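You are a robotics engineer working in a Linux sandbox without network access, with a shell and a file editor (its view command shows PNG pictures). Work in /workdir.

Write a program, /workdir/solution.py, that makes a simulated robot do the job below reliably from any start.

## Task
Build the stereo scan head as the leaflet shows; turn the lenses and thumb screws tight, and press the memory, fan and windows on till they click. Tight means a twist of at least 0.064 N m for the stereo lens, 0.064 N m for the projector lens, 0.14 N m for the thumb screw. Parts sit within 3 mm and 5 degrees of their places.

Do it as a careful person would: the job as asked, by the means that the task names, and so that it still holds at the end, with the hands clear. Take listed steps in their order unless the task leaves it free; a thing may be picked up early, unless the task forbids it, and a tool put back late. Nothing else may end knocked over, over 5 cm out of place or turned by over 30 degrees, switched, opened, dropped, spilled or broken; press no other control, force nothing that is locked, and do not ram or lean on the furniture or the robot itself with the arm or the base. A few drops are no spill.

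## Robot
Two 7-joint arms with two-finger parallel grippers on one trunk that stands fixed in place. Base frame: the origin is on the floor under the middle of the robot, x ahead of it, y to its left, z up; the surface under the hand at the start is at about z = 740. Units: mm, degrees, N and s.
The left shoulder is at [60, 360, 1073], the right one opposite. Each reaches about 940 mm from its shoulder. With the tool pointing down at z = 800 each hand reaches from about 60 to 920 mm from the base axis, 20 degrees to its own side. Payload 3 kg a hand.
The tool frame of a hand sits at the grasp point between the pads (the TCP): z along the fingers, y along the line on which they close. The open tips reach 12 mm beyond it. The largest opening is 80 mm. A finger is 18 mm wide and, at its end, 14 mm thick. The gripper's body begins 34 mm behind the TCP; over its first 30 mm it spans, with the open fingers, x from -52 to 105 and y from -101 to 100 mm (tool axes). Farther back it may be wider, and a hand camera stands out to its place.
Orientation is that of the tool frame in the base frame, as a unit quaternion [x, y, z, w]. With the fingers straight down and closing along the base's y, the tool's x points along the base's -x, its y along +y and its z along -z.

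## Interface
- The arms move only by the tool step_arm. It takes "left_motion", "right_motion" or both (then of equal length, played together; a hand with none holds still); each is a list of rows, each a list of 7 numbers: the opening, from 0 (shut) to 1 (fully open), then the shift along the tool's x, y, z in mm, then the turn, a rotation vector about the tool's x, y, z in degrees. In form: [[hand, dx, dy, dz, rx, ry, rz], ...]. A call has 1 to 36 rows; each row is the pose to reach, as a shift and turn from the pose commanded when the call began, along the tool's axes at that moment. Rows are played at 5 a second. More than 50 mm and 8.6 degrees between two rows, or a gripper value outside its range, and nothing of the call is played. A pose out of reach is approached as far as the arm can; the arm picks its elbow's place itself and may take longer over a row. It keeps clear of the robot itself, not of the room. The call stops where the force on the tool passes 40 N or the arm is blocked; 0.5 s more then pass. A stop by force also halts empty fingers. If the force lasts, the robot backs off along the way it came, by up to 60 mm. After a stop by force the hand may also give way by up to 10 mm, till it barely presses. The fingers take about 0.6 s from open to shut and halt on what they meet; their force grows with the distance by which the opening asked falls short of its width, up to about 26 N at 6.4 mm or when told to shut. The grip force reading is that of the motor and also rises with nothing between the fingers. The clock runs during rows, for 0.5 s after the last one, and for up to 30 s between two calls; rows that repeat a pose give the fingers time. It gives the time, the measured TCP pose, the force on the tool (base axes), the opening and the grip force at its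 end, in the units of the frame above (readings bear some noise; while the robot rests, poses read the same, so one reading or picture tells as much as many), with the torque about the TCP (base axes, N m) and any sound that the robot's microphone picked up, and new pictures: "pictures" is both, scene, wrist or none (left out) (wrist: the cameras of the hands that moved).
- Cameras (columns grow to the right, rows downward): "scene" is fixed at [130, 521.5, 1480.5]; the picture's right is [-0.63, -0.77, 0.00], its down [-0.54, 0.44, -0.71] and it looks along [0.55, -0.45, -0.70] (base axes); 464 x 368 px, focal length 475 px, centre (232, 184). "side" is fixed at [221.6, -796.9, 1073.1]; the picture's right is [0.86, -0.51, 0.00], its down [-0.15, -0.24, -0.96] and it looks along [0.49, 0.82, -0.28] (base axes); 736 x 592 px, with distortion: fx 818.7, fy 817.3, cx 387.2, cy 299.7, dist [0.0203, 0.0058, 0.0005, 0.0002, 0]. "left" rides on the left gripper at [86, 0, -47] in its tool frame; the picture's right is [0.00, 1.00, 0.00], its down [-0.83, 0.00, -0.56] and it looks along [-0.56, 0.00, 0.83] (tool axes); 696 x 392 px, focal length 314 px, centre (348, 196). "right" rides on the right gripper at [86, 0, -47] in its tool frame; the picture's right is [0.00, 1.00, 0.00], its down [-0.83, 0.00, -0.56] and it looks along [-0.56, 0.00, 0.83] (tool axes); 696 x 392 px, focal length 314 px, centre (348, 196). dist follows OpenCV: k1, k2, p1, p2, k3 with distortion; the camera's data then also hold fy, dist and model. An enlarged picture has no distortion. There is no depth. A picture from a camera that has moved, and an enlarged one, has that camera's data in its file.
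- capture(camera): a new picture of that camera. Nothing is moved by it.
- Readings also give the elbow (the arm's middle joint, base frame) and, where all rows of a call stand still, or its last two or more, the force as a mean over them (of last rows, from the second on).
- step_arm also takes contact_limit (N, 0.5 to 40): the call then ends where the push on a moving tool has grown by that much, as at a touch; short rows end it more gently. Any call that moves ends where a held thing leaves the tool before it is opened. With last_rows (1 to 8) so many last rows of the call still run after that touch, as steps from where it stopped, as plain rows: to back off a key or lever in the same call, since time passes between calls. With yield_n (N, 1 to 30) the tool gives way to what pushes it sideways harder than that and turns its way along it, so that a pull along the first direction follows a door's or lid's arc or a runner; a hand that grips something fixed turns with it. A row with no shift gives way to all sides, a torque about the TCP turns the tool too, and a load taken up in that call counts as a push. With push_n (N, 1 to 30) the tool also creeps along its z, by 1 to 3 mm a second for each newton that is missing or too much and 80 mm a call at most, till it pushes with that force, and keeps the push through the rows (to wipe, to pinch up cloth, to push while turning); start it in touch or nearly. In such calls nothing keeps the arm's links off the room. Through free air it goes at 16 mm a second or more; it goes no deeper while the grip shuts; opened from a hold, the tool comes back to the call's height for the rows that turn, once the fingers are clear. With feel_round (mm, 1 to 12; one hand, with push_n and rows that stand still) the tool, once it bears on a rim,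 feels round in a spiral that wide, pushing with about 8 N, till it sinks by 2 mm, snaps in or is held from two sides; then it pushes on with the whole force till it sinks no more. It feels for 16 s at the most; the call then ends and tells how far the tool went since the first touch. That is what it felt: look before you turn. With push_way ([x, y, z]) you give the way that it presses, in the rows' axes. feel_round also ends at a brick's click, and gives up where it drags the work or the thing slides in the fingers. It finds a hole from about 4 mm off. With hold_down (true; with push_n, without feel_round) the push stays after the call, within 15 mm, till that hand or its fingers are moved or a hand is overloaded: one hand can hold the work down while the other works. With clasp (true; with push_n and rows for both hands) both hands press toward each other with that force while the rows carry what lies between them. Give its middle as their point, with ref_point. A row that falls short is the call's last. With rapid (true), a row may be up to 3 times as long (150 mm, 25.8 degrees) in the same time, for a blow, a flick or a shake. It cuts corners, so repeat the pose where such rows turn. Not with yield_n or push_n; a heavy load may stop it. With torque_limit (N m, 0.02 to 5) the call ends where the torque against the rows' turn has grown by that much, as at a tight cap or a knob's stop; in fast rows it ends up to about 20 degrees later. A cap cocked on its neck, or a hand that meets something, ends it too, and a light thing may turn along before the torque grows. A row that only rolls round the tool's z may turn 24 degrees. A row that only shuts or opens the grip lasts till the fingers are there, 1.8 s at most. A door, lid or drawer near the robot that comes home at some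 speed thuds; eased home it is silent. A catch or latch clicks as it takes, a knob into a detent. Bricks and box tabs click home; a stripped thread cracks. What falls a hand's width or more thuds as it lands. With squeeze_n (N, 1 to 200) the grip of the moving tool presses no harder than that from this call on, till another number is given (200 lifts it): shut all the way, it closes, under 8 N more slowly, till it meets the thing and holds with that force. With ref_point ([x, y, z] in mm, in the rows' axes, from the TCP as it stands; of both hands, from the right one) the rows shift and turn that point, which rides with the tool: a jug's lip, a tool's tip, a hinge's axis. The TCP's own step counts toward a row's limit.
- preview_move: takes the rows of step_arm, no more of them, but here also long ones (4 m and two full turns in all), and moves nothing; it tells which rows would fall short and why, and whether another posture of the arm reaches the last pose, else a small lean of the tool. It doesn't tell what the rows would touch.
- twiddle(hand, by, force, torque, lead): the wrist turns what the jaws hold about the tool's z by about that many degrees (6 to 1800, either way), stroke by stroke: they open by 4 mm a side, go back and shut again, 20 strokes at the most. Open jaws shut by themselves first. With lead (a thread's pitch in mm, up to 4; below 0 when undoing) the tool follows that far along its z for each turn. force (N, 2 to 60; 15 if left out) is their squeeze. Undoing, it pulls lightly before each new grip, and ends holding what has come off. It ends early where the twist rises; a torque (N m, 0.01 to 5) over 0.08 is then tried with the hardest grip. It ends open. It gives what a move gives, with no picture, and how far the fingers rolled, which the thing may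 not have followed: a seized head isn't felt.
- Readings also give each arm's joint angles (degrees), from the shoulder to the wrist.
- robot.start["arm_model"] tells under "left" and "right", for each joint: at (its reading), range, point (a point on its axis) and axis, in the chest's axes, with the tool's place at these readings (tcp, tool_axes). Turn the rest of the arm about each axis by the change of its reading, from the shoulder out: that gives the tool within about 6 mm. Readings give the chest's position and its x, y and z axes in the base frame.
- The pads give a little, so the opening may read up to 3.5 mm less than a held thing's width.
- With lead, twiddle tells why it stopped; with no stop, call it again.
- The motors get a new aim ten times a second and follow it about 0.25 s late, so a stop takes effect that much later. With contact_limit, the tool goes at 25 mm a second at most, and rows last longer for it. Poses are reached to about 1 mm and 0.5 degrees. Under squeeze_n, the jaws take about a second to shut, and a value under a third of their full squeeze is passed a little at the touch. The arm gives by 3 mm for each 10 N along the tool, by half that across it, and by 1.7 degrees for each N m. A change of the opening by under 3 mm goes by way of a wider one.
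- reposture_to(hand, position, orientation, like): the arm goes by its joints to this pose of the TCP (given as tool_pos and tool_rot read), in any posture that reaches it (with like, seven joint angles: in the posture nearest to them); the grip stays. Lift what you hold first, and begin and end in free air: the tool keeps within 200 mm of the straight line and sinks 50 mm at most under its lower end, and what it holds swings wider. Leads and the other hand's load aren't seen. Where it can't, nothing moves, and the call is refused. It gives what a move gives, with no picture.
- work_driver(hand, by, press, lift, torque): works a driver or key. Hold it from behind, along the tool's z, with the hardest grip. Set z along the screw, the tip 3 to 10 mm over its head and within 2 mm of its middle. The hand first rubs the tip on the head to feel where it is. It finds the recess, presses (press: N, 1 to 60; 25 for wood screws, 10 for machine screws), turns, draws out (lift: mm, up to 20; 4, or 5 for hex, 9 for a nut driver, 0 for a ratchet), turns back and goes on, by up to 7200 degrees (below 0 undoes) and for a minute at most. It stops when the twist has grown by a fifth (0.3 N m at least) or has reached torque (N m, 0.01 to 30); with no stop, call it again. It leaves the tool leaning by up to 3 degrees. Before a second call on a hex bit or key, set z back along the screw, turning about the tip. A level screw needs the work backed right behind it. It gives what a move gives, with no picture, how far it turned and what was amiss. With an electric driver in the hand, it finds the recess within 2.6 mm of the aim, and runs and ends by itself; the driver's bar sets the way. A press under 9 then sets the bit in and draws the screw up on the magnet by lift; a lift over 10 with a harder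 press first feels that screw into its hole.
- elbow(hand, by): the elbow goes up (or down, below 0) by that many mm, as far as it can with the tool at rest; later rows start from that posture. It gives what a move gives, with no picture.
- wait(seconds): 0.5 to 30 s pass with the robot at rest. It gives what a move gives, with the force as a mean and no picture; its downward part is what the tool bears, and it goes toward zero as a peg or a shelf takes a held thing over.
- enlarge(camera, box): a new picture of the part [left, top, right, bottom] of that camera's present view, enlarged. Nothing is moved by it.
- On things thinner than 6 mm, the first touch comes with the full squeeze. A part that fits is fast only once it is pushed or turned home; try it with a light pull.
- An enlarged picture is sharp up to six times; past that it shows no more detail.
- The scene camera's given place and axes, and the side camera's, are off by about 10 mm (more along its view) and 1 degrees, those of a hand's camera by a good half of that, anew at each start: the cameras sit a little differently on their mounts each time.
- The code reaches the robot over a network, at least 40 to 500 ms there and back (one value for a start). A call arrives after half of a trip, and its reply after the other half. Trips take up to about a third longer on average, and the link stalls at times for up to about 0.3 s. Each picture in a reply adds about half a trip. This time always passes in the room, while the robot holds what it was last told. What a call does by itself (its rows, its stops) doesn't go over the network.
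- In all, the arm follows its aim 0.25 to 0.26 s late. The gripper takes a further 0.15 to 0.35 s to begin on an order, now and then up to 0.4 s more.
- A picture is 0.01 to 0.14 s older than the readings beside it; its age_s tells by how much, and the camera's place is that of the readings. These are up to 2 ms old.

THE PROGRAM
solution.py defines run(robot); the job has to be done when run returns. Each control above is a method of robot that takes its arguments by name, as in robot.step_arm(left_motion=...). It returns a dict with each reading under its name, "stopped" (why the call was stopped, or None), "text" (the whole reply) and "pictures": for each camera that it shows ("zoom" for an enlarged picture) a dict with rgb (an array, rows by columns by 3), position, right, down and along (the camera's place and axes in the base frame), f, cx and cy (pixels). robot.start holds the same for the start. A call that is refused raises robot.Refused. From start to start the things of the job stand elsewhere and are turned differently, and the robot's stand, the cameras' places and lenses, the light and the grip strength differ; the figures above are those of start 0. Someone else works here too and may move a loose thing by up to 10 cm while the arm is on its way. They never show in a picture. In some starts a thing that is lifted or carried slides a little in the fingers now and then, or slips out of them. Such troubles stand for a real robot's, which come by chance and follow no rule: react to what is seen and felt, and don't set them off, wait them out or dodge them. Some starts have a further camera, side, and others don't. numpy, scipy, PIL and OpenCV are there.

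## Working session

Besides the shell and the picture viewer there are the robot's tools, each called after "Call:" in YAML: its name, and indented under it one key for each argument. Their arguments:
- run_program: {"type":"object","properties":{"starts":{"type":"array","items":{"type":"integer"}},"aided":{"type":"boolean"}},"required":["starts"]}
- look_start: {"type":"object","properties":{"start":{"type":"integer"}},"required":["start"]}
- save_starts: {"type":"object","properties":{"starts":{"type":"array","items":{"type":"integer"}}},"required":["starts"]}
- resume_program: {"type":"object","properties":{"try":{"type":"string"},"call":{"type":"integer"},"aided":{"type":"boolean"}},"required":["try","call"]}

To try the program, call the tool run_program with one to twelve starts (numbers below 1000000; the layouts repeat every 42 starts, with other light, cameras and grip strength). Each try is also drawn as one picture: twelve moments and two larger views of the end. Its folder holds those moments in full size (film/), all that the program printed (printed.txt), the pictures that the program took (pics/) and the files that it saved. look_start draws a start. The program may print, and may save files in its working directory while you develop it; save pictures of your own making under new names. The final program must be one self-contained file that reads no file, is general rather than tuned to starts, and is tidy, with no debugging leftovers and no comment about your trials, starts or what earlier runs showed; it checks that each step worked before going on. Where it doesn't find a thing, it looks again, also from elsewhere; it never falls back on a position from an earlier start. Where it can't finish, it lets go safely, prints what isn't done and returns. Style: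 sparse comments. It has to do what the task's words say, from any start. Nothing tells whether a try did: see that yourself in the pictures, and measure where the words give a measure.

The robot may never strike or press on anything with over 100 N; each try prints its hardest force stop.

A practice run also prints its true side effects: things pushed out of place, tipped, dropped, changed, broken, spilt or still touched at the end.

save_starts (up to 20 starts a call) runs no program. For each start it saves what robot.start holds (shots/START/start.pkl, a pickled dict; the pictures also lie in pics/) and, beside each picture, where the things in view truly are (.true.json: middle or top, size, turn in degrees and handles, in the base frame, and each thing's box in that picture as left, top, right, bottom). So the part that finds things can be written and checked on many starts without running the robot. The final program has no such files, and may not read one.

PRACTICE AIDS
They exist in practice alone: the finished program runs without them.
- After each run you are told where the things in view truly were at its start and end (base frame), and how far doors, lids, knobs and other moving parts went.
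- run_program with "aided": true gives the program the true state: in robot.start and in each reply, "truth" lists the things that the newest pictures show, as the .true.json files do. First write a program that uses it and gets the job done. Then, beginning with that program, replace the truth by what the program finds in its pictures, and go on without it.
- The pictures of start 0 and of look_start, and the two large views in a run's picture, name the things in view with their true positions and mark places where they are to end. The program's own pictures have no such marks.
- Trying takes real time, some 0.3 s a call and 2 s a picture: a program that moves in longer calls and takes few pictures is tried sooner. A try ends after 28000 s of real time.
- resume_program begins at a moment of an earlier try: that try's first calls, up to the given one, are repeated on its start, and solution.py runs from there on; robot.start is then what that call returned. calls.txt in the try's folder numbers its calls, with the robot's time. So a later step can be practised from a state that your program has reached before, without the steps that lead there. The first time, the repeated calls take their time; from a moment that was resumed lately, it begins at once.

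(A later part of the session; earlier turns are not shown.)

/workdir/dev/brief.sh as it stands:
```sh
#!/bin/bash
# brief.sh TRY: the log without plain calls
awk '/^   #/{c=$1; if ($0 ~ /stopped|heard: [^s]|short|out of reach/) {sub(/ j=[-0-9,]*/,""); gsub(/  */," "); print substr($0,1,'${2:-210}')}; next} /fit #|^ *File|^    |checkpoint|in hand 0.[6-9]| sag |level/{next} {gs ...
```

```bash
cd /workdir; for s in 43 47; do echo == $s; grep -n -E "twiddle|LOST|strokes|screw" runs/031_start$s/log.txt | sed -e 's/ j=[-0-9,]*//' -e 's/  */ /g' | cut -c1-260 | awk '/left screw/{p=1} p' | head -50; done
```

```text
== 43
795:left screw / thumb screw final left 3.29 [-0. -0. 29.5] (array([ 0., -0., 0.]), -54.69018920938533) 7 21.20 None
820: strokes left 2.88 105.00
826: #661 twiddle l {'by': 120, 'force': 15, 'torque': 0.22400000000000003, 'lead': 0.9} t=1590 p=[674. 193.6 844. ] F=[-0.2 -0.1 0.4] w=33.0 fingers rolled: 120.0 | strokes: 2
828: #663 twiddle l {'by': 120, 'force': 15, 'torque': 0.22400000000000003, 'lead': 0.9} t=1603 p=[674.7 194. 843.5] F=[0.4 0.3 0.2] w=34.2 fingers rolled: 120.0 | strokes: 2
830: #665 twiddle l {'by': 120, 'force': 15, 'torque': 0.22400000000000003, 'lead': 0.9} t=1616 p=[674.5 194. 844.6] F=[-1.4 -0.5 0. ] w=34.4 fingers rolled: 120.0 | strokes: 2
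832: #667 twiddle l {'by': 120, 'force': 15, 'torque': 0.22400000000000003, 'lead': 0.9} t=1628 p=[674.4 194. 843.8] F=[-0.1 0.1 -0.1] w=33.1 fingers rolled: 120.0 | strokes: 2
834: #669 twiddle l {'by': 120, 'force': 15, 'torque': 0.22400000000000003, 'lead': 0.9} t=1641 p=[674.1 193.6 843.8] F=[ 0.1 0.3 -0.3] w=34.3 fingers rolled: 120.0 | strokes: 2
836: #671 twiddle l {'by': 120, 'force': 15, 'torque': 0.22400000000000003, 'lead': 0.9} t=1654 p=[674.5 194.1 844.2] F=[ 0.3 0.5 -0.5] w=34.4 fingers rolled: 120.0 | strokes: 2
838: #673 twiddle l {'by': 120, 'force': 15, 'torque': 0.22400000000000003, 'lead': 0.9} t=1666 p=[674.6 194.2 843.1] F=[ 0. -0.1 0. ] w=33.9 fingers rolled: 120.0 | strokes: 2
840: #675 twiddle l {'by': 120, 'force': 15, 'torque': 0.22400000000000003, 'lead': 0.9} t=1679 p=[673.8 193.5 844.3] F=[-0.2 -0.3 0.3] w=33.9 fingers rolled: 120.0 | strokes: 2
842: #677 twiddle l {'by': 120, 'force': 15, 'torque': 0.22400000000000003, 'lead': 0.9} t=1692 p=[674.3 193.9 844. ] F=[-0.2 0. 0. ] w=33.9 fingers rolled: 120.0 | strokes: 2
844: #679 twiddle l {'by': 120, 'force': 15, 'torque': 0.22400000000000003, 'lead': 0.9} t=1704 p=[673.9 193.3 844. ] F=[ 0.2 1. -0.7] w=32.9 fingers rolled: 120.0 | strokes: 2
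846: #681 twiddle l {'by': 120, 'force': 15, 'torque': 0.22400000000000003, 'lead': 0.9} t=1717 p=[674.2 193.8 843.8] F=[ 0.2 -0.1 0.1] w=34.1 fingers rolled: 120.0 | strokes: 2
849: #684 twiddle l {'by': 120, 'force': 15, 'torque': 0.22400000000000003, 'lead': 0.9} t=1731 p=[674.2 193.6 844. ] F=[0.1 0.5 0. ] w=33.8 fingers rolled: 120.0 | strokes: 2
851: #686 twiddle l {'by': 120, 'force': 15, 'torque': 0.22400000000000003, 'lead': 0.9} t=1744 p=[673.9 193.6 843.1] F=[-0.4 -0.9 -0.6] w=32.8 fingers rolled: 120.0 | strokes: 2
853: #688 twiddle l {'by': 120, 'force': 15, 'torque': 0.22400000000000003, 'lead': 0.9} t=1756 p=[674. 193.3 844.5] F=[0.3 0.9 0.5] w=34.1 fingers rolled: 120.0 | strokes: 2
855: #690 twiddle l {'by': 120, 'force': 15, 'torque': 0.22400000000000003, 'lead': 0.9} t=1769 p=[674.1 193.7 844. ] F=[0.2 0.1 1.2] w=34.1 fingers rolled: 120.0 | strokes: 2
857: #692 twiddle l {'by': 120, 'force': 15, 'torque': 0.22400000000000003, 'lead': 0.9} t=1782 p=[674.1 193.6 843.5] F=[-0.5 0. 0.1] w=33.2 fingers rolled: 120.0 | strokes: 2
859: #694 twiddle l {'by': 120, 'force': 15, 'torque': 0.22400000000000003, 'lead': 0.9} t=1794 p=[673.5 193.1 844. ] F=[ 1. 1. -0.2] w=34.1 fingers rolled: 120.0 | strokes: 2
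861: #696 twiddle l {'by': 120, 'force': 15, 'torque': 0.22400000000000003, 'lead': 0.9} t=1808 p=[673.8 193.6 843.6] F=[0.3 0.2 0. ] w=34.1 fingers rolled: 120.0 | strokes: 2
863: #698 twiddle l {'by': 120, 'force': 15, 'torque': 0.22400000000000003, 'lead': 0.9} t=1821 p=[672.8 192.6 844.2] F=[-0.2 -0.2 -1.1] w=33.2 fingers rolled: 120.0 | strokes: 2
865: #700 twiddle l {'by': 120, 'force': 15, 'torque': 0.22400000000000003, 'lead': 0.9} t=1845 p=[673. 192.8 843.1] F=[-0.6 0.6 -0.2] w=33.2 fingers rolled: 120.0 | strokes: 3
867: #702 twiddle l {'by': 120, 'force': 15, 'torque': 0.22400000000000003, 'lead': 0.9} t=1859 p=[673.8 193.5 844.3] F=[ 0.5 -0.1 -0.4] w=33.2 fingers rolled: 120.0 | strokes: 2
869: #704 twiddle l {'by': 120, 'force': 15, 'torque': 0.22400000000000003, 'lead': 0.9} t=1873 p=[674.4 194.6 843.8] F=[0.2 0.4 0.7] w=33.2 fingers rolled: 120.0 | strokes: 2
871: #706 twiddle l {'by': 120, 'force': 15, 'torque': 0.22400000000000003, 'lead': 0.9} t=1895 p=[673.4 193.4 844.3] F=[ 0.1 1.4 -0.8] w=33.2 fingers rolled: 120.0 | strokes: 3
874: #709 twiddle l {'by': 120, 'force': 15, 'torque': 0.22400000000000003, 'lead': 0.9} t=1918 p=[672.5 192.2 844.7] F=[ 0.2 0.2 -0.6] w=33.1 fingers rolled: 120.0 | strokes: 3
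877: #712 twiddle l {'by': 120, 'force': 15, 'torque': 0.22400000000000003, 'lead': 0.9} t=1934 p=[673.4 194.9 844.2] F=[ 0.4 0.5 -0.4] w=34.0 fingers rolled: 120.0 | strokes: 2
879: #714 twiddle l {'by': 120, 'force': 15, 'torque': 0.22400000000000003, 'lead': 0.9} t=1949 p=[672.3 192.4 843.7] F=[ 0.5 0.4 -0.2] w=34.0 fingers rolled: 120.0 | strokes: 2
882: #717 twiddle l {'by': 120, 'force': 15, 'torque': 0.22400000000000003, 'lead': 0.9} t=1966 p=[672.8 193.1 843.8] F=[-0.2 0.1 -0.2] w=34.0 fingers rolled: 120.0 | strokes: 2
885: #720 twiddle l {'by': 120, 'force': 15, 'torque': 0.22400000000000003, 'lead': 0.9} t=1983 p=[672.9 192.8 844. ] F=[ 0.1 -0.7 -0.1] w=33.7 fingers rolled: 120.0 | strokes: 2
887: #722 twiddle l {'by': 120, 'force': 15, 'torque': 0.22400000000000003, 'lead': 0.9} t=2004 p=[672.9 192.9 844.6] F=[0.3 0.2 0.1] w=33.7 fingers rolled: 100.0 | strokes: 3 | stopped: the twist at the wrist rose to the torque asked for
891:== checkpoint left screw call 724
892:right screw / thumb screw final left 4.73 [-0.7 -0.41 30.24] (array([-4.69, -1.74, 0. ]), -69.69018944232762) 7 21.20 None
913: strokes right 2.85 -150.00
921: #749 twiddle r {'by': 120, 'force': 15, 'torque': 0.22400000000000003, 'lead': 0.9} t=2066 p=[ 698.7 -146.6 843.5] F=[-0.1 0. -0.3] w=33.3 fingers rolled: 120.0 | strokes: 2
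923: #751 twiddle r {'by': 120, 'force': 15, 'torque': 0.22400000000000003, 'lead': 0.9} t=2078 p=[ 698.7 -146.2 843.1] F=[0.3 0. 0.3] w=33.9 fingers rolled: 120.0 | strokes: 2
925: #753 twiddle r {'by': 120, 'force': 15, 'torque': 0.22400000000000003, 'lead': 0.9} t=2091 p=[ 699. -146.8 844.3] F=[ 0.5 -0.1 -0.2] w=34.3 fingers rolled: 120.0 | strokes: 2
927: #755 twiddle r {'by': 120, 'force': 15, 'torque': 0.22400000000000003, 'lead': 0.9} t=2104 p=[ 699.2 -146. 844.2] F=[-0.8 0.2 -0.4] w=34.2 fingers rolled: 120.0 | strokes: 2
930: #758 twiddle r {'by': 120, 'force': 15, 'torque': 0.22400000000000003, 'lead': 0.9} t=2119 p=[ 699. -146.2 844. ] F=[ 0.9 -0.5 0.2] w=34.2 fingers rolled: 120.0 | strokes: 2
932: #760 twiddle r {'by': 120, 'force': 15, 'torque': 0.22400000000000003, 'lead': 0.9} t=2131 p=[ 698.4 -146.1 843.9] F=[ 0.3 -0.4 0. ] w=34.1 fingers rolled: 120.0 | strokes: 2
935: #763 twiddle r {'by': 120, 'force': 15, 'torque': 0.22400000000000003, 'lead': 0.9} t=2146 p=[ 698.7 -146.3 844.6] F=[-0.2 0.2 0.5] w=34.1 fingers rolled: 120.0 | strokes: 2
937: #765 twiddle r {'by': 120, 'force': 15, 'torque': 0.22400000000000003, 'lead': 0.9} t=2158 p=[ 699.1 -146.2 843.8] F=[-0.4 0.1 0.3] w=34.4 fingers rolled: 120.0 | strokes: 2
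939: #767 twiddle r {'by': 120, 'force': 15, 'torque': 0.22400000000000003, 'lead': 0.9} t=2171 p=[ 698.9 -146.2 844.3] F=[ 0.4 -0.5 0.8] w=34.4 fingers rolled: 120.0 | strokes: 2
941: #769 twiddle r {'by': 120, 'force': 15, 'torque': 0.22400000000000003, 'lead': 0.9} t=2183 p=[ 697.8 -146.3 843.9] F=[-0.1 0.2 -0.2] w=33.2 fingers rolled: 120.0 | strokes: 2
943: #771 twiddle r {'by': 120, 'force': 15, 'torque': 0.22400000000000003, 'lead': 0.9} t=2196 p=[ 698.9 -146. 843.6] F=[-0.3 0. 0. ] w=33.2 fingers rolled: 120.0 | strokes: 2
946: #774 twiddle r {'by': 120, 'force': 15, 'torque': 0.22400000000000003, 'lead': 0.9} t=2210 p=[ 698.5 -146.3 843.9] F=[ 0.5 -1. -0.2] w=34.2 fingers rolled: 120.0 | strokes: 2
948: #776 twiddle r {'by': 120, 'force': 15, 'torque': 0.22400000000000003, 'lead': 0.9} t=2223 p=[ 698.8 -146.2 843.2] F=[0.5 1.4 0.1] w=32.8 fingers rolled: 120.0 | strokes: 2
950: #778 twiddle r {'by': 120, 'force': 15, 'torque': 0.22400000000000003, 'lead': 0.9} t=2236 p=[ 699. -146.2 844.2] F=[0.1 0.1 0.5] w=34.2 fingers rolled: 120.0 | strokes: 2
952: #780 twiddle r {'by': 120, 'force': 15, 'torque': 0.22400000000000003, 'lead': 0.9} t=2249 p=[ 698.8 -146.1 843.2] F=[ 0.5 -1. -0.8] w=33.9 fingers rolled: 120.0 | strokes: 2
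955: #783 twiddle r {'by': 120, 'force': 15, 'torque': 0.22400000000000003, 'lead': 0.9} t=2263 p=[ 699. -146.4 844. ] F=[-0.3 0.2 0.6] w=32.7 fingers rolled: 120.0 | strokes: 2
== 47
628:left screw / thumb screw final left 3.17 [-0. 0. 29.5] (array([ 0., -0., 0.]), -58.50926298686984) 7 21.20 None
650: strokes left 2.83 60.00
657: #527 twiddle l {'by': 120, 'force': 15, 'torque': 0.22400000000000003, 'lead': 0.9} t=1292 p=[669.2 167. 843.6] F=[-0.1 0.1 -0.1] w=33.0 fingers rolled: 120.0 | strokes: 2
659: #529 twiddle l {'by': 120, 'force': 15, 'torque': 0.22400000000000003, 'lead': 0.9} t=1305 p=[669. 165.9 844.1] F=[-0.1 -0.4 -0.7] w=32.9 fingers rolled: 120.0 | strokes: 2
662: #532 twiddle l {'by': 120, 'force': 15, 'torque': 0.22400000000000003, 'lead': 0.9} t=1319 p=[669.2 165.9 844. ] F=[-1.1 0.2 -0.6] w=34.6 fingers rolled: 120.0 | strokes: 2
664: #534 twiddle l {'by': 120, 'force': 15, 'torque': 0.22400000000000003, 'lead': 0.9} t=1332 p=[669.5 166.6 843.9] F=[-0.1 -0.2 0. ] w=34.5 fingers rolled: 120.0 | strokes: 2
666: #536 twiddle l {'by': 120, 'force': 15, 'torque': 0.22400000000000003, 'lead': 0.9} t=1345 p=[669.4 166.3 843.1] F=[-0.3 0.7 -0.5] w=33.1 fingers rolled: 120.0 | strokes: 2
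668: #538 twiddle l {'by': 120, 'force': 15, 'torque': 0.22400000000000003, 'lead': 0.9} t=1357 p=[669.9 166.4 843.8] F=[ 0. 0.6 -0.2] w=34.4 fingers rolled: 120.0 | strokes: 2
670: #540 twiddle l {'by': 120, 'force': 15, 'torque': 0.22400000000000003, 'lead': 0.9} t=1370 p=[669.6 166.4 843.9] F=[ 0.6 0.3 -0.3] w=34.3 fingers rolled: 120.0 | strokes: 2
672: #542 twiddle l {'by': 120, 'force': 15, 'torque': 0.22400000000000003, 'lead': 0.9} t=1383 p=[669.7 166.4 844. ] F=[-0.8 -0.2 -0.6] w=32.8 fingers rolled: 120.0 | strokes: 2
674: #544 twiddle l {'by': 120, 'force': 15, 'torque': 0.22400000000000003, 'lead': 0.9} t=1396 p=[669.5 166.2 844.3] F=[-1.5 0.4 -0.2] w=34.3 fingers rolled: 120.0 | strokes: 2
676: #546 twiddle l {'by': 120, 'force': 15, 'torque': 0.22400000000000003, 'lead': 0.9} t=1408 p=[669.2 165.7 843.4] F=[ 0. 0.1 -0.3] w=34.3 fingers rolled: 120.0 | strokes: 2
680: #550 twiddle l {'by': 120, 'force': 15, 'torque': 0.22400000000000003, 'lead': 0.9} t=1424 p=[669.3 166.1 844. ] F=[ 0.3 0. -1.3] w=32.7 fingers rolled: 120.0 | strokes: 2
682: #552 twiddle l {'by': 120, 'force': 15, 'torque': 0.22400000000000003, 'lead': 0.9} t=1436 p=[669.6 166. 843.3] F=[-0.2 -0.4 0.4] w=34.0 fingers rolled: 120.0 | strokes: 2
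684: #554 twiddle l {'by': 120, 'force': 15, 'torque': 0.22400000000000003, 'lead': 0.9} t=1449 p=[669.6 166.6 843.1] F=[0.3 0.1 0.1] w=32.8 fingers rolled: 120.0 | strokes: 2
686: #556 twiddle l {'by': 120, 'force': 15, 'torque': 0.22400000000000003, 'lead': 0.9} t=1462 p=[669.6 166.4 843.6] F=[-0.8 0.4 0.4] w=32.8 fingers rolled: 120.0 | strokes: 2
688: #558 twiddle l {'by': 120, 'force': 15, 'torque': 0.22400000000000003, 'lead': 0.9} t=1474 p=[669.3 166.3 844.2] F=[ 0.2 0.7 -0.1] w=34.0 fingers rolled: 120.0 | strokes: 2
690: #560 twiddle l {'by': 120, 'force': 15, 'torque': 0.22400000000000003, 'lead': 0.9} t=1487 p=[668.9 165.7 844.4] F=[-0.2 0.4 -0.1] w=33.7 fingers rolled: 120.0 | strokes: 2
692: #562 twiddle l {'by': 120, 'force': 15, 'torque': 0.22400000000000003, 'lead': 0.9} t=1500 p=[669.2 166.2 843.2] F=[-0.7 -0.4 0.1] w=33.0 fingers rolled: 120.0 | strokes: 2
695: #565 twiddle l {'by': 120, 'force': 15, 'torque': 0.22400000000000003, 'lead': 0.9} t=1514 p=[669.1 166.3 843.8] F=[0.5 0.3 0.5] w=33.0 fingers rolled: 120.0 | strokes: 2
697: #567 twiddle l {'by': 120, 'force': 15, 'torque': 0.22400000000000003, 'lead': 0.9} t=1528 p=[668.8 165.8 843.7] F=[-0.1 -0.1 -0.6] w=34.4 fingers rolled: 120.0 | strokes: 2
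699: #569 twiddle l {'by': 120, 'force': 15, 'torque': 0.22400000000000003, 'lead': 0.9} t=1542 p=[669.3 166.2 843.7] F=[-1.3 0.2 0. ] w=33.1 fingers rolled: 120.0 | strokes: 2
702: #572 twiddle l {'by': 120, 'force': 15, 'torque': 0.22400000000000003, 'lead': 0.9} t=1557 p=[668.9 165.7 844.8] F=[ 0.1 -0.2 0. ] w=33.1 fingers rolled: 120.0 | strokes: 2
704: #574 twiddle l {'by': 120, 'force': 15, 'torque': 0.22400000000000003, 'lead': 0.9} t=1572 p=[668.6 165.7 843.7] F=[-0.1 -0.3 -0.4] w=34.2 fingers rolled: 120.0 | strokes: 2
706: #576 twiddle l {'by': 120, 'force': 15, 'torque': 0.22400000000000003, 'lead': 0.9} t=1595 p=[668.7 166. 843.9] F=[ 0.2 0. -0.2] w=34.2 fingers rolled: 120.0 | strokes: 3
708: #578 twiddle l {'by': 120, 'force': 15, 'torque': 0.22400000000000003, 'lead': 0.9} t=1618 p=[668.3 165.7 844.4] F=[-0.1 0. -0.7] w=34.2 fingers rolled: 120.0 | strokes: 3
710: #580 twiddle l {'by': 120, 'force': 15, 'torque': 0.22400000000000003, 'lead': 0.9} t=1633 p=[668.9 166. 843.9] F=[0.1 0.5 0.6] w=34.2 fingers rolled: 120.0 | strokes: 2
712: #582 twiddle l {'by': 120, 'force': 15, 'torque': 0.22400000000000003, 'lead': 0.9} t=1648 p=[668.8 165.9 844. ] F=[-1.3 0.4 0.5] w=34.2 fingers rolled: 120.0 | strokes: 2
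714: #584 twiddle l {'by': 120, 'force': 15, 'torque': 0.22400000000000003, 'lead': 0.9} t=1662 p=[668.8 165.9 844. ] F=[-0.3 0.3 -1. ] w=34.2 fingers rolled: 120.0 | strokes: 2
717: #587 twiddle l {'by': 120, 'force': 15, 'torque': 0.22400000000000003, 'lead': 0.9} t=1678 p=[668.7 165.7 844.2] F=[ 0.3 0.8 -0.5] w=34.2 fingers rolled: 120.0 | strokes: 2
719: #589 twiddle l {'by': 120, 'force': 15, 'torque': 0.22400000000000003, 'lead': 0.9} t=1702 p=[668.4 165.3 843.9] F=[-0.2 0.6 0. ] w=34.2 fingers rolled: 120.0 | strokes: 3
721: #591 twiddle l {'by': 120, 'force': 15, 'torque': 0.22400000000000003, 'lead': 0.9} t=1723 p=[668.3 164.9 843.3] F=[0. 0.8 0.1] w=33.1 fingers rolled: 120.0 | strokes: 3
723: #593 twiddle l {'by': 120, 'force': 15, 'torque': 0.22400000000000003, 'lead': 0.9} t=1736 p=[668.5 165.2 843.6] F=[-0.7 0.6 -0.1] w=34.3 fingers rolled: 120.0 | strokes: 2
725: #595 twiddle l {'by': 120, 'force': 15, 'torque': 0.22400000000000003, 'lead': 0.9} t=1751 p=[668.6 165.5 843.9] F=[ 0.3 -0.5 -0.5] w=32.9 fingers rolled: 120.0 | strokes: 2
727: #597 twiddle l {'by': 120, 'force': 15, 'torque': 0.22400000000000003, 'lead': 0.9} t=1765 p=[668. 165.1 844. ] F=[0.3 0. 0.4] w=32.9 fingers rolled: 120.0 | strokes: 2
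729: #599 twiddle l {'by': 120, 'force': 15, 'torque': 0.22400000000000003, 'lead': 0.9} t=1779 p=[668.4 165.5 844.1] F=[-0.1 -0.3 -0.7] w=32.9 fingers rolled: 120.0 | strokes: 2
731: #601 twiddle l {'by': 120, 'force': 15, 'torque': 0.22400000000000003, 'lead': 0.9} t=1792 p=[668.7 166. 844.4] F=[-0.3 -0.6 0.7] w=32.9 fingers rolled: 120.0 | strokes: 2
735: #605 twiddle l {'by': 120, 'force': 15, 'torque': 0.22400000000000003, 'lead': 0.9} t=1809 p=[668.5 165.4 844.1] F=[-0.1 0.6 0.4] w=32.9 fingers rolled: 120.0 | strokes: 2
737: #607 twiddle l {'by': 120, 'force': 15, 'torque': 0.22400000000000003, 'lead': 0.9} t=1824 p=[668.9 166.2 844.3] F=[-0.2 0.4 0.6] w=32.9 fingers rolled: 120.0 | strokes: 2
739: #609 twiddle l {'by': 120, 'force': 15, 'torque': 0.22400000000000003, 'lead': 0.9} t=1838 p=[668.7 165.7 843.8] F=[0.5 0.3 0. ] w=33.8 fingers rolled: 120.0 | strokes: 2
741: #611 twiddle l {'by': 120, 'force': 15, 'torque': 0.22400000000000003, 'lead': 0.9} t=1852 p=[668.9 166.3 843.4] F=[-0.3 0. 0.1] w=32.9 fingers rolled: 120.0 | strokes: 2
746: #616 twiddle l {'by': 120, 'force': 15, 'torque': 0.22400000000000003, 'lead': 0.9} t=1872 p=[668.6 165.7 844.2] F=[ 0.1 -0.5 0.9] w=32.9 fingers rolled: 120.0 | strokes: 2
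749:LOST the left screw has not run home
756: place thumb screw 0.60 [668.84 166.05 844. ]
760: sighting thumb screw 0.39 0.89 [668.6 164.25 856.69] 175.87
762: place thumb screw 0.30 [626.84 256.05 742. ]
766: sighting thumb screw 0.17 0.78 [619.52 272.87 770.8 ] 145.97
771: sighting thumb screw 0.14 0.81 [614.01 277.37 739.96] 59.03
773: place thumb screw 0.24 [656.84 190.05 748. ]
777: sighting thumb screw 0.21 0.91 [653.5 190.71 768.78] 151.07
```

```bash
cd /workdir; cat dev/x_run.py; ls runs/031_start47 | head -20; grep -n twiddle runs/031_start47/calls.txt | tail -24 | cut -c1-250
```

```text
import pickle, base64, time, traceback, zlib
np.set_printoptions(precision=2, suppress=True, linewidth=200)
LOG = open('log.txt', 'w')
def note(*a):
    print(*['%.2f' % x if isinstance(x, float) else x for x in a], file=LOG, flush=True)
class Spy:
    def __init__(self, robot, n=0):
        self._r, self.start, self.n = robot, robot.start, n
        self.Refused = robot.Refused
    def __getattr__(self, name):
        f = getattr(self._r, name)
        def call(**k):
            r = f(**k); self.n += 1
            side = k.get('hand') or k.get('camera') or ('left' if 'left_motion' in k else 'right')
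            opts = {a: b for a, b in k.items() if 'motion' not in a and a not in ('hand', 'camera', 'push_way', 'box')}
            rows = k.get(side + '_motion')
            words = [l for l in r['text'].split('\n') if l and not any(l.startswith(p) for p in ('left joints', 'right joints', 'clock', 'left_', 'right_', 'chest', 'truth'))] if name not in ('enlarge', 'capture') else []
            if side + '_tool_pos' in r and name not in ('enlarge', 'capture'):
                note('   #%d %s %s %s %s t=%.0f j=%s p=%s F=%s w=%.1f %s' % (self.n, name, side[0], len(rows) if rows else '', opts or '', r['clock'], ','.join('%.0f' % j for j in r[side + '_joint angles']), np.array(r[side + '_tool_pos']),
                     np.array(r[side + '_wrist_force']), r[side + '_width'], ' | '.join(words)[:700]))
            return r
        return call
_init = View.__init__
VIEWS = []
def _keep(self, picture, mount, blockers=()):
    _init(self, picture, mount, blockers); self.picture = picture; self.no = SPY.n; VIEWS.extend([] if WATCH else [self])
View.__init__ = _keep
_sure = Sighting.sure
def _shown(self, T):
    out = _sure(self, T); ims = []
    for v in self.views:
        a = v.picture['rgb'][:, :, ::-1].copy()
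        for p in Edges(self.look.model, T, v).uv: cv2.circle(a, tuple(int(x) for x in np.round(p * 16)), 14, (255, 0, 255), -1, cv2.LINE_AA, 4)
        for q in np.linspace(0, 1, 20): cv2.circle(a, tuple(int(x) for x in v.project(apply(T, [0, 0, self.kind.height + 8 * q]))), 2, (0, 255, 255), -1)
        h, w = a.shape[:2]; ims.append(cv2.resize(a[:, (w - h) // 2:(w + h) // 2] if self.kind.radius < 100 else a, (260, 260), interpolation=cv2.INTER_AREA))
    cv2.imwrite('s%03d.jpg' % SPY.n, np.hstack(ims))
    pickle.dump((self.kind.name, [(v.picture, v.mount, v.blockers) for v in self.views], self.point, T), open('s%03d.pkl' % SPY.n, 'wb'))
    note('   picture s%03d' % SPY.n, 'accepted' if out is not None else 'rejected')
    return out
Sighting.sure = _shown
_seek = Bench.seek
def _saved_seek(self, kind, last):
    if WATCH: self.lost = (kind.name, last); save(self, 'seek')
    return _seek(self, kind, last)
Bench.seek = _saved_seek
_route = Job.route
def _saved_route(self, thing, goal):
    if not thing.stands: save(self, 'route')
    return _route(self, thing, goal)
Job.route = _saved_route
_fit = fit
def fit(model, T, views, *a, **k):
    out = _fit(model, T, views, *a, **k)
    if WATCH and any(x.model is model for x in KINDS.values()):
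        v = views[-1]
        name = [n for n, x in globals().items() if isinstance(x, Kind) and x.model is model]
        d = inv(T) @ out
        note('      fit #%d' % v.no, name, 'moved', d[:3, 3], rotvec_of(d), 'support %.2f %.2f' % support(model, out, views))
        if not hasattr(v, 'drawn'): v.drawn = v.picture['rgb'][:, :, ::-1].copy()
        for p in Edges(model, out, v).uv:
            cv2.circle(v.drawn, tuple(int(x) for x in np.round(p * 16)), 14, (255, 0, 255), -1, cv2.LINE_AA, 4)
        cv2.imwrite('v%03d.jpg' % v.no, v.drawn)
        v.fits = getattr(v, 'fits', []) + [(name, T, out)]
        pickle.dump((v.picture, v.mount, v.blockers, v.fits), open('v%03d.pkl' % v.no, 'wb'))
    return out
WATCH = False
KINDS = {n: x for n, x in list(globals().items()) if isinstance(x, Kind)}
def save(job, label):
    name = lambda k: [n for n, x in KINDS.items() if x is k][0]
    S = dict(n=SPY.n, things=[(name(t.kind), {k: v for k, v in vars(t).items() if k != 'kind'}) for t in job.things], named={k: job.things.index(t) for k, t in job.named.items()},
             arms=[{k: v for k, v in vars(a).items() if k not in ('robot', 'reply', 'held')} for a in job.arms], other={k: v for k, v in vars(job).items() if k not in ('robot', 'arms', 'things', 'named', 'sight', 'target')})
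    pickle.dump(S, open('ck_%03d.pkl' % SPY.n, 'wb'))
    note('== checkpoint', label, 'call', SPY.n)
def restore(job, S):
    for n, d in S['things']:
        t = Thing(KINDS[n], d['T']); vars(t).update(d); job.things.append(t)
    job.named = {k: job.things[i] for k, i in S['named'].items()}
    for a, d in zip(job.arms, S['arms']): vars(a).update(d)
    vars(job).update(S['other']); SPY.n = S['n']
def run(robot):
    global SPY, WATCH
    SPY = Spy(robot)
    job = Job(SPY)
    job.lost = None
    try:
        if STATE: restore(job, pickle.loads(zlib.decompress(base64.b64decode(STATE))))
        else:
            job.survey()
            for t in job.things: note(t.kind.name, t.T[:3, 3], yaw_of(t.T))
            note('leaflet', job.leaflet[:3, 3], yaw_of(job.leaflet))
            save(job, 'survey')
            pickle.dump([(v.picture, v.mount, v.blockers) for v in VIEWS], open('survey.pkl', 'wb'))
        WATCH = True
        if STATE and job.lost and SEEK: job.seek([k for k in KINDS.values() if k.name == job.lost[0]][0], job.lost[-1])
        if 'experiment' in globals(): return experiment(job)
        for step in STEPS[:LAST]:
            if step.name not in job.named:
                job.fit_part(step); save(job, step.name)
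        job.finish()
    except Exception as e:
        note(traceback.format_exc()); print(len(job.named), repr(e)[:150])
calls.txt
ck_036.pkl
ck_054.pkl
ck_075.pkl
ck_103.pkl
ck_123.pkl
ck_142.pkl
ck_165.pkl
ck_182.pkl
ck_263.pkl
ck_323.pkl
ck_363.pkl
ck_409.pkl
ck_443.pkl
ck_460.pkl
ck_502.pkl
ck_620.pkl
film
film.png
log.txt
562:562 1499.8 s twiddle
565:565 1513.9 s twiddle
567:567 1527.5 s twiddle
569:569 1541.8 s twiddle
572:572 1557.4 s twiddle
574:574 1572.5 s twiddle
576:576 1594.9 s twiddle
578:578 1617.6 s twiddle
580:580 1633.1 s twiddle
582:582 1648.0 s twiddle
584:584 1662.5 s twiddle
587:587 1678.5 s twiddle
589:589 1701.8 s twiddle
591:591 1723.2 s twiddle
593:593 1736.4 s twiddle
595:595 1751.0 s twiddle
597:597 1764.9 s twiddle
599:599 1779.4 s twiddle
601:601 1792.5 s twiddle
605:605 1809.3 s twiddle
607:607 1823.5 s twiddle
609:609 1837.8 s twiddle
611:611 1852.2 s twiddle
616:616 1871.5 s twiddle
```

```bash
cd /workdir; for s in 42 43 44 45 46 47 48 49 50 51; do echo == $s; awk '/strokes (left|right)/{printf "\n%s %s: ", $2,$4} /twiddle/{match($0,/strokes: [0-9]+/); printf "%s", substr($0,RSTART+9,RLENGTH-9); if ($0 ~ /stopped/) {match($0,/stopped.*/); printf " [%s]", substr($0,RSTART+9,90)}} /LOST/{printf " %s", $0}' runs/031_start$s/log.txt; echo; done
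```

```text
== 42

right -135.00: 222222223 [the twist at the wrist rose to the torque asked for]
left 30.00: 222222223 [the twist at the wrist rose to the torque asked for]
right -150.00: 2222222222 [the twist at the wrist rose to the torque asked for]
left 180.00: 2222222220 [the grip shut on nothing] LOST the left screw has not run home LOST the thumb screw has left the fingers
== 43
 LOST the camera module has left the fingers LOST the camera module has left the fingers
right -150.00: 222222223 [the twist at the wrist rose to the torque asked for]
left 45.00: 222222223 [the twist at the wrist rose to the torque asked for]
right -135.00: 222222223 [the twist at the wrist rose to the torque asked for]
left 105.00: 22222222222222222223223322223 [the twist at the wrist rose to the torque asked for]
right -150.00: 2222222222222222222222222222322222222222 LOST the right screw has not run home
== 44

right -150.00: 222222223 [the twist at the wrist rose to the torque asked for]
left 0.00: 222222223 [the twist at the wrist rose to the torque asked for]
right -135.00: 222222223 [the twist at the wrist rose to the torque asked for]
left 90.00: 2222222222222222222323 [the twist at the wrist rose to the torque asked for]
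right -90.00: 2222222222222222222232222222222222222232 LOST the right screw has not run home
== 45
 LOST the camera module has left the fingers
== 46

right -165.00: 222222223 [the twist at the wrist rose to the torque asked for]
right -90.00: 222222223 [the twist at the wrist rose to the torque asked for]
right -120.00: 222222223 [the twist at the wrist rose to the torque asked for] LOST the drying cartridge has left the fingers
left 90.00: 2222222222222222222232232232322222 [the twist at the wrist rose to the torque asked for]
right -60.00: 2222222222222222222 [the twist at the wrist rose to the torque asked for]
== 47

left 45.00: 222222223 [the twist at the wrist rose to the torque asked for]
left 45.00: 222222223 [the twist at the wrist rose to the torque asked for]
right -135.00: 222222223 [the twist at the wrist rose to the torque asked for]
left 60.00: 2222222222222222222222332222332222222222 LOST the left screw has not run home
== 48

left 0.00: 222222223 [the twist at the wrist rose to the torque asked for]
right -165.00: 222222223 [the twist at the wrist rose to the torque asked for]
right -150.00: 222222223 [the twist at the wrist rose to the torque asked for]
left 90.00: 22222222222222222222223 [the twist at the wrist rose to the torque asked for]
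right -105.00: 2222222222222222222222232 [the twist at the wrist rose to the torque asked for]
== 49

left 60.00: 222222223 [the twist at the wrist rose to the torque asked for]
left 60.00: 222222223 [the twist at the wrist rose to the torque asked for] LOST the stereo lens has left the fingers
right 105.00: 222222223 [the twist at the wrist rose to the torque asked for] LOST the cover has left the fingers LOST the cover has left the fingers LOST the cover has left the fingers
left 105.00: 2222222222222222223232 [the twist at the wrist rose to the torque asked for]
right -135.00: 222222222222222222222222222232 [the twist at the wrist rose to the torque asked for]
== 50

left 75.00: 222222223 [the twist at the wrist rose to the torque asked for]
left 15.00: 222222223 [the twist at the wrist rose to the torque asked for]
right -165.00: 222222223 [the twist at the wrist rose to the torque asked for]
left 75.00: 22222222222222222222232 [the twist at the wrist rose to the torque asked for]
right -105.00: 2222222222222222222322223232222222222322 LOST the right screw has not run home
== 51

right -150.00: 222222223 [the twist at the wrist rose to the torque asked for]
left 45.00: 222222223 [the twist at the wrist rose to the torque asked for]
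right -120.00: 222222223 [the twist at the wrist rose to the torque asked for]
left 180.00: 22222222222222222222222222 [the twist at the wrist rose to the torque asked for]
right -105.00: 2222222222222222222222222222222223222222 LOST the right screw has not run home
```

```bash
cd /workdir; cat src/e_plan.py; grep -n "SCREW" src/c_things.py; cat dev/e_drop.py | head -60; cat dev/build.py
```

```text
# ---------------------------------------------------------------- planning

BODY = np.concatenate([patch(np.linspace(-32, 32, 8), np.linspace(-101, 101, 25), [-34]),
                       patch([-32, 32], np.linspace(-101, 101, 25), [-60]),
                       patch([-52, -42], np.linspace(-32, 32, 8), [-55]), patch([42, 52, 62], [-6, 6], [-52]),
                       patch(np.linspace(70, 102, 5), np.linspace(-20, 20, 5), [-35]), patch([108], [-20, 0, 20], [-58, -75]),
                       patch([-52], [-32, 0, 32], [-90]), patch([-32, 32], np.linspace(-101, 101, 9), [-100])]
                      + [outline(ring(50, z), z, 25)[0][0] for z in (-125, -160)])
WRIST = 65 * unit(patch([-1, 0, 1], [-1, 0, 1], [-0.7]))
PITCHES = sorted(range(-35, 36, 5), key=abs)
STROKE = 120  # degrees that the wrist turns a thread at a time
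MARGINS = ((7, 0), (3.5, 1.5), (2, 4))  # room beside each pad before it closes, and what that costs


@functools.lru_cache(None)
def hand_skin(width):
    """Points on the underside of the gripper's body, the camera and the fingers, in the tool frame."""
    half, parts = width / 2, [BODY]
    for k in (-1, 1):
        parts += [patch([-9, 0, 9], k * (half + np.array([0, 7, 14])), [12, 3]),
                  patch([-10, 0, 10], k * (half + np.array([2, 10, 18])), [-8]),
                  patch([-10.5, 0, 10.5], k * (half + np.array([4, 15, 26])), [-20])]
    return np.concatenate(parts)


def hand_solids(width):
    half = width / 2
    fingers = [s for k in (-1, 1) for s in (box(18, 14, -6, 12, 0, k * (half + 7)), box(21, 22, -34, -6, 0, k * (half + 15)))]
    return fingers + [box(64, 202, -100, -34), box(20, 64, -90, -55, -42), box(40, 12, -70, -52, 52), box(38, 40, -75, -35, 89), rod(50, -260, -100)]


class Thing:
    def __init__(self, kind, T):
        self.kind, self.T = kind, T
        self.stood = None  # its last place on the table

    @property
    def stands(self):
        return tilt_of(self.T) < 1

    @property
    def middle(self):
        return apply(self.T, [0, 0, self.kind.height / 2])

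    def covers(self, point):
        x, y, _ = apply(inv(self.T), point)
        return any(abs(x - s[1]) < s[3] + 3 and abs(y - s[2]) < s[4] + 3 for s in self.kind.solids)


class Obstacles:
    """Things, the table and the slanting leaflet. What stands upright counts as solid down to the table."""

    def __init__(self, things, leaflet=None):
        self.leaflet, self.bodies = leaflet, []
        for thing in things:
            solids, skin = thing.kind.solids, apply(thing.T, thing.kind.skin)
            if tilt_of(thing.T) < 5:
                solids = [(*s[:5], TABLE - 50 - thing.T[2, 3], s[6]) for s in solids]
            self.bodies.append((inv(thing.T), solids, skin.min(0) - [25, 25, np.inf], skin.max(0) + 25))

    def clearance(self, points):
        """The least distance of each set of points (the last but one axis) from any obstacle."""
        least = points[..., 2] - TABLE
        if self.leaflet is not None:
            q = apply(inv(self.leaflet), points)
            least = np.minimum(least, np.maximum(q[..., 2], np.abs(q[..., 0]) - 215) - 4)
        flat, gaps = points.reshape(-1, 3), least.ravel()
        low, high = flat.min(0), flat.max(0)
        for frame, solids, start, end in self.bodies:
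            if (low < end).all() and (high > start).all():
                near = np.flatnonzero(((flat > start) & (flat < end)).all(1))
                gaps[near] = np.minimum(gaps[near], signed_distance(solids, apply(frame, flat[near])))
        return gaps.reshape(least.shape).min(-1)


def grasp_pose(kind, yaw, tips, pitch):
    """The hand in the part's frame, with the pads' lowest corner at the level `tips`."""
    x, _, top = kind.grip[:3]
    middle = (tips + min(top, tips + 18)) / 2
    G = hand_pose((x, 0, middle), yaw, pitch)
    level = tips + 12 * math.cos(math.radians(pitch)) + 9 * abs(math.sin(math.radians(pitch)))
    return G @ pose(z=(level - middle) / G[2, 2])


def backed(H, by):
    """The hand drawn up by so much, without shifting across its pads."""
    return pose(*by * unit([0, 0, 1] - H[2, 1] * H[:3, 1])) @ H


def clears(kind, G):
    """Whether the gripper's body and the camera stay off the part itself."""
    return Obstacles([Thing(kind, pose(z=TABLE))]).clearance(apply(raised(G, TABLE), BODY)) > 3


def grip_width(kind, yaw):
    return kind.grip[3] if yaw % 180 < 45 else kind.grip[4]


def stance_cost(arm, hands, width, obstacles, least=0.4):
    """What it costs to have the hand at each of these poses with that opening."""
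    cost = np.array([abs(arm.wrist_turn(H)) / 150 + 3 / arm.spare_reach(H) if arm.reaches(H) else np.inf for H in hands])
    able = np.isfinite(cost)
    if able.any():
        skin = hand_skin(width)
        room = obstacles.clearance(np.array([np.r_[apply(H, skin), arm.wrist(H) + WRIST] for H in np.array(hands)[able]]))
        cost[able] += np.where(room > least, 8 * np.exp(-room / 2.5), np.inf)
    return cost


Plan = collections.namedtuple('Plan', 'cost arm grasp goal width margin handover loose', defaults=(None,) * 7)
NO_PLAN = Plan(np.inf)


def cheapest(plans):
    return min(plans, key=lambda p: p.cost, default=NO_PLAN)


def plan(arm, kind, start, goal, obstacles, pitches=PITCHES):
    """The cheapest grasp that serves both at `start` and at `goal`. For a part with no front the goal's yaw is chosen."""
    low, top = kind.grip[1:3]
    yaws = [y for y in range(0, 360, 15 if kind.round else 90) if grip_width(kind, y)]
    best = NO_PLAN
    for pitch in pitches:
        for tips in np.arange(low, max(top - 6.5, low) + 0.1, 2.0):
            fixed = abs(pitch) / 6 + max(0, 14 - (top - tips)) ** 2 / 25
            for width in {grip_width(kind, yaw) for yaw in yaws}:
                if fixed >= best.cost:
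                    continue
                ways = [grasp_pose(kind, yaw, tips, pitch) for yaw in yaws if grip_width(kind, yaw) == width]
                ways = [G for G in ways if clears(kind, G)]
                put = stance_cost(arm, [goal @ G for G in ways], width + 6, obstacles)
                for margin, penalty in MARGINS:
                    if not ways or fixed + penalty + put.min() >= best.cost:
                        continue
                    take = stance_cost(arm, [start @ G for G in ways], min(width + 2 * margin, 80), obstacles)
                    total = take[:, None] + put + fixed + penalty
                    if kind.period:
                        total[~np.eye(len(ways), dtype=bool)] = np.inf
                    i, j = np.unravel_index(total.argmin(), total.shape)
                    if total[i, j] < best.cost:
                        best = Plan(total[i, j], arm, ways[i], goal @ ways[j] @ inv(ways[i]), width, margin)
    return best


def plan_strokes(arm, kind, T, tips, obstacles):
    """An upright grasp from which the open fingers can turn by a whole stroke without touching anything."""
    grasps = [grasp_pose(kind, yaw, tips, 0) for yaw in range(0, 360, 15)]
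    cost = stance_cost(arm, [T @ G for G in grasps], kind.grip[3] + 16, obstacles)
    cost = np.max([np.roll(cost, k) for k in range(STROKE // 15 + 1)], axis=0)
    return cheapest([NO_PLAN, Plan(cost.min(), arm, grasps[cost.argmin()], T, kind.grip[3], 7)])


def plan_stretch(arm, start, obstacles):
    """A grasp for a cover beyond upright reach: off its middle, or with the hand rolled across its top."""
    best = NO_PLAN
    for u in (0, 30, 60):
        for roll in range(0, 21, 2):
            fixed = u / 40 + roll / 3
            if fixed < best.cost:
                rolled = pose(-arm.sign * u, 0, 63) @ turn([roll, 0, 0]) @ pose(z=-63)
                grasps = [rolled @ grasp_pose(COVER, yaw, tips, pitch) for yaw in (0, 180) for pitch in PITCHES for tips in (52, 56)]
                grasps = [G for G in grasps if clears(COVER, G)]
                cost = stance_cost(arm, [start @ G for G in grasps], 76, obstacles) + fixed
                if cost.min() < best.cost:
                    best = Plan(cost.min(), arm, grasps[cost.argmin()], None, 58 + roll / 5, 8)
    return best


38:SCREW = Kind('thumb screw', [rod(10.6, 15.2, 24.4), rod(2, 0.8, 12)], 0, ('white', 24, 0), (0, 13.5, 24.4, 21.2, 21.2), [rod(5.3, 12, 15.2)], 1.0)
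51:RACKED = MEMORY, SCREW  # these cannot stand by themselves
POS = {0: [496, 162, 1066], 1: [547, 222, 1072], 2: [522, 235, 1014], 3: [530, 198, 1065], 4: [581, 276, 1013], 5: [544, 227, 1088], 6: [553, 211, 1003], 7: [644, 194, 1039], 8: [622, 255, 1104], 9: [477, 228, 1089], 10: [503, 147, 1007], 11: [604, 260, 1085], 12: [622, 221, 1006], 13: [576, 305, 1040], 14: [487, 167, 1028], 15: [583, 254, 1085], 16: [577, 147, 1103], 17: [507, 203, 1015], 18: [659, 148, 1090], 19: [634, 189, 1069]}

ORDERS = [['board*', 'memory*', 'heat sink*', 'fan*'], ['projector*', 'slide*', 'projector lens*'], ['left camera*', 'cartridge*', 'texture camera*', 'left lens*'],
          ['cover', 'left screw*', 'right screw*'], ['cover*', 'left red window*', 'white window*', 'green window*']]
def experiment(job):
    start = SPY._r.start
    n = min(POS, key=lambda k: np.linalg.norm(np.array(POS[k]) - start['left_tool_pos']))
    rng = np.random.default_rng(int(abs(start['left_wrist_force'][0]) * 1000) + n)
    pending = []
    def sight(arm, step, spin):
        if pending:
            pending.pop()
            thing, base = arm.held, job.named[step.base]
            hover = raised(base.T @ pose(step.u, 0, 0, spin), 110 if thing.kind is COVER else step.entry + 35) @ inv(arm.hold)
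            H = hover.copy(); t = rng.uniform(0.15, 0.8)
            H[:2, 3] += (1 - t) * (arm.aim - hover)[:2, 3]
            if thing.kind is not COVER:
                for _ in range(20):
                    L = pose(*H[:3, 3]) @ turn(unit(np.r_[rng.normal(size=2), 0]) * rng.choice([40, 55, 65])) @ pose(*-H[:3, 3]) @ H
                    if stance_cost(arm, [L], 80, job.obstacles(thing), 25)[0] + awkward(arm, [L])[0] < 2: H = L; break
            while job.obstacles(thing).clearance(apply(H @ arm.hold, thing.kind.skin)) < 25: H = raised(H, 5)
            job.travel(arm, H)
            arm.held = None
            arm.grip(80)
            note('DROP', thing.kind.name, thing.middle, tilt_of(thing.T))
            raise Lost('dropped on purpose')
        return Job.sight(job, arm, step, spin)
    job.sight = sight
    for name in ORDERS[n % 5]:
        step, = [s for s in STEPS if s.name == name.rstrip('*')]
        pending[:] = [1] * name.endswith('*')
        if step.base not in job.named: continue
        try:
            job.fit_part(step); save(job, step.name); print('done', name)
        except Trouble as e:
            note('TROUBLE', traceback.format_exc()); print('failed', name, e); job.finish()
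    job.finish()
import glob, sys, base64, zlib
src = ''.join(open(f).read() for f in sorted(glob.glob('/workdir/src/*.py')))
state, last, extras = None, 99, []
for a in sys.argv[1:]:
    if a.endswith('.pkl'): state = base64.b64encode(zlib.compress(open(a, 'rb').read())).decode()
    elif a == 'seek': pass
    elif a.isdigit(): last = int(a)
    else: extras.append(a)
if extras: src += '\nSTATE = %r\nLAST = %d\nSEEK = %r\n' % (state, last, 'seek' in sys.argv)
for extra in extras:
    src += '\n\n' + open(extra).read()
open('/workdir/solution.py', 'w').write(src.rstrip() + '\n')
compile(src, 's', 'exec')
```

```bash
cd /workdir; dev/brief.sh 031_start42 | awk '/left screw/{p=1} p' | head -60; grep -n -E "twiddle" runs/031_start42/log.txt | tail -10 | sed -e 's/ j=[-0-9,]*//' -e 's/  */ /g' | cut -c1-260
```

```text
#460 left screw / thumb screw final left 6.32 [ 1.98 -1.98 31.42] (([ 9.06, -11.96, 0. ]), 37.15539318206341) 7 21.20 None
#482  strokes left 2.87 180.00
 #511 twiddle l {'by': 120, 'force': 15, 'torque': 0.22400000000000003, 'lead': 0.9} t=1454 p=[717.5 191. 843.7] F=[ 0.3 -0.1 -0.2] w=21.0 fingers rolled: 0.0 | strokes: 0 | stopped: the grip shut on nothing
#512 LOST the left screw has not run home
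#519  place thumb screw 0.57 [717.12 190.9 844. ]
#525  sighting thumb screw 0.69 0.97 [718.41 191.44 819.52] 2.94
#525  picture s526 accepted
#530 relocate 0.84 [-0.2 0.35] 0.18
#530 left screw / thumb screw final left 2.38 [ 0.4 -0. 27.73] (([0., 0., 0.]), -146.3504982558419) 7 21.20 None
#533  still there 0.90 1.09
#540  SLID 2.72 0.49
#540 REGRIP the cover is not where it was
 #543 step_arm l 19 t=1572 p=[522.2 -1.3 844.3] F=[-4.1 0.6 -2.4] w=20.9 stops so far: 1, the hardest at 40 N | stopped in row 17 (left hand): the force on the tool passed its limit at 40 N (the readings are fr
 #544 step_arm l 16 t=1575 p=[492.2 308.2 998.1] F=[0.3 1.5 0.2] w=0.0 heard: thud | stops so far: 1, the hardest at 40 N | stopped in row 12 (left hand): the held thing left the tool; the commanded pose is now
#544 LOST the thumb screw has left the fingers
#551  place thumb screw 0.55 [504.16 343.93 742. ]
 #555 step_arm l 18 t=1604 p=[520.2 332.9 841.2] F=[ 0.8 -1.3 2.5] w=79.7 stops so far: 2, the hardest at 40 N | stopped in row 17 (left hand): the force on the tool passed its limit at 40 N (the readings are f
 #558 step_arm l 23 t=1618 p=[515.1 322. 843. ] F=[-0.1 -0.3 0.3] w=80.1 stops so far: 3, the hardest at 40 N | stopped in row 22 (left hand): the force on the tool passed its limit at 40 N (the readings are fr
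#559 Traceback (most recent call last):
#559 <run_path>.Regrip: the cover is not where it was
#559 
#559 During handling of the above exception, another exception occurred:
#559 
#559 Traceback (most recent call last):
#559 <run_path>.Lost: the thumb screw has left the fingers
#559 
#559 During handling of the above exception, another exception occurred:
#559 
#559 Traceback (most recent call last):
#559 <run_path>.Trouble: the way is blocked
#559 
602: #491 twiddle l {'by': 120, 'force': 15, 'torque': 0.22400000000000003, 'lead': 0.9} t=1339 p=[718.8 192.6 843.6] F=[-0.9 0.3 -0.4] w=33.1 fingers rolled: 120.0 | strokes: 2
605: #494 twiddle l {'by': 120, 'force': 15, 'torque': 0.22400000000000003, 'lead': 0.9} t=1354 p=[718.6 191.8 844.1] F=[-0.7 -0.1 0.6] w=34.6 fingers rolled: 120.0 | strokes: 2
607: #496 twiddle l {'by': 120, 'force': 15, 'torque': 0.22400000000000003, 'lead': 0.9} t=1367 p=[718.4 191.3 843.3] F=[ 0.3 -0.4 0.2] w=34.5 fingers rolled: 120.0 | strokes: 2
609: #498 twiddle l {'by': 120, 'force': 15, 'torque': 0.22400000000000003, 'lead': 0.9} t=1380 p=[718.8 191.5 843.9] F=[ 0.5 0. -0.2] w=34.2 fingers rolled: 120.0 | strokes: 2
611: #500 twiddle l {'by': 120, 'force': 15, 'torque': 0.22400000000000003, 'lead': 0.9} t=1393 p=[718.6 192.5 844.7] F=[-1.3 -0.6 0.6] w=34.3 fingers rolled: 120.0 | strokes: 2
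613: #502 twiddle l {'by': 120, 'force': 15, 'torque': 0.22400000000000003, 'lead': 0.9} t=1406 p=[718.9 191.7 843.9] F=[ 0.5 -0.3 0.2] w=34.3 fingers rolled: 120.0 | strokes: 2
616: #505 twiddle l {'by': 120, 'force': 15, 'torque': 0.22400000000000003, 'lead': 0.9} t=1421 p=[718.5 191.4 843.6] F=[-0.2 0.6 -0.8] w=34.1 fingers rolled: 120.0 | strokes: 2
618: #507 twiddle l {'by': 120, 'force': 15, 'torque': 0.22400000000000003, 'lead': 0.9} t=1434 p=[719. 191.9 843.6] F=[ 0.9 -1.2 0.2] w=34.5 fingers rolled: 120.0 | strokes: 2
620: #509 twiddle l {'by': 120, 'force': 15, 'torque': 0.22400000000000003, 'lead': 0.9} t=1447 p=[718.8 191.8 844.3] F=[-0.2 -0.4 0.3] w=34.2 fingers rolled: 120.0 | strokes: 2
622: #511 twiddle l {'by': 120, 'force': 15, 'torque': 0.22400000000000003, 'lead': 0.9} t=1454 p=[717.5 191. 843.7] F=[ 0.3 -0.1 -0.2] w=21.0 fingers rolled: 0.0 | strokes: 0 | stopped: the grip shut on nothing
```

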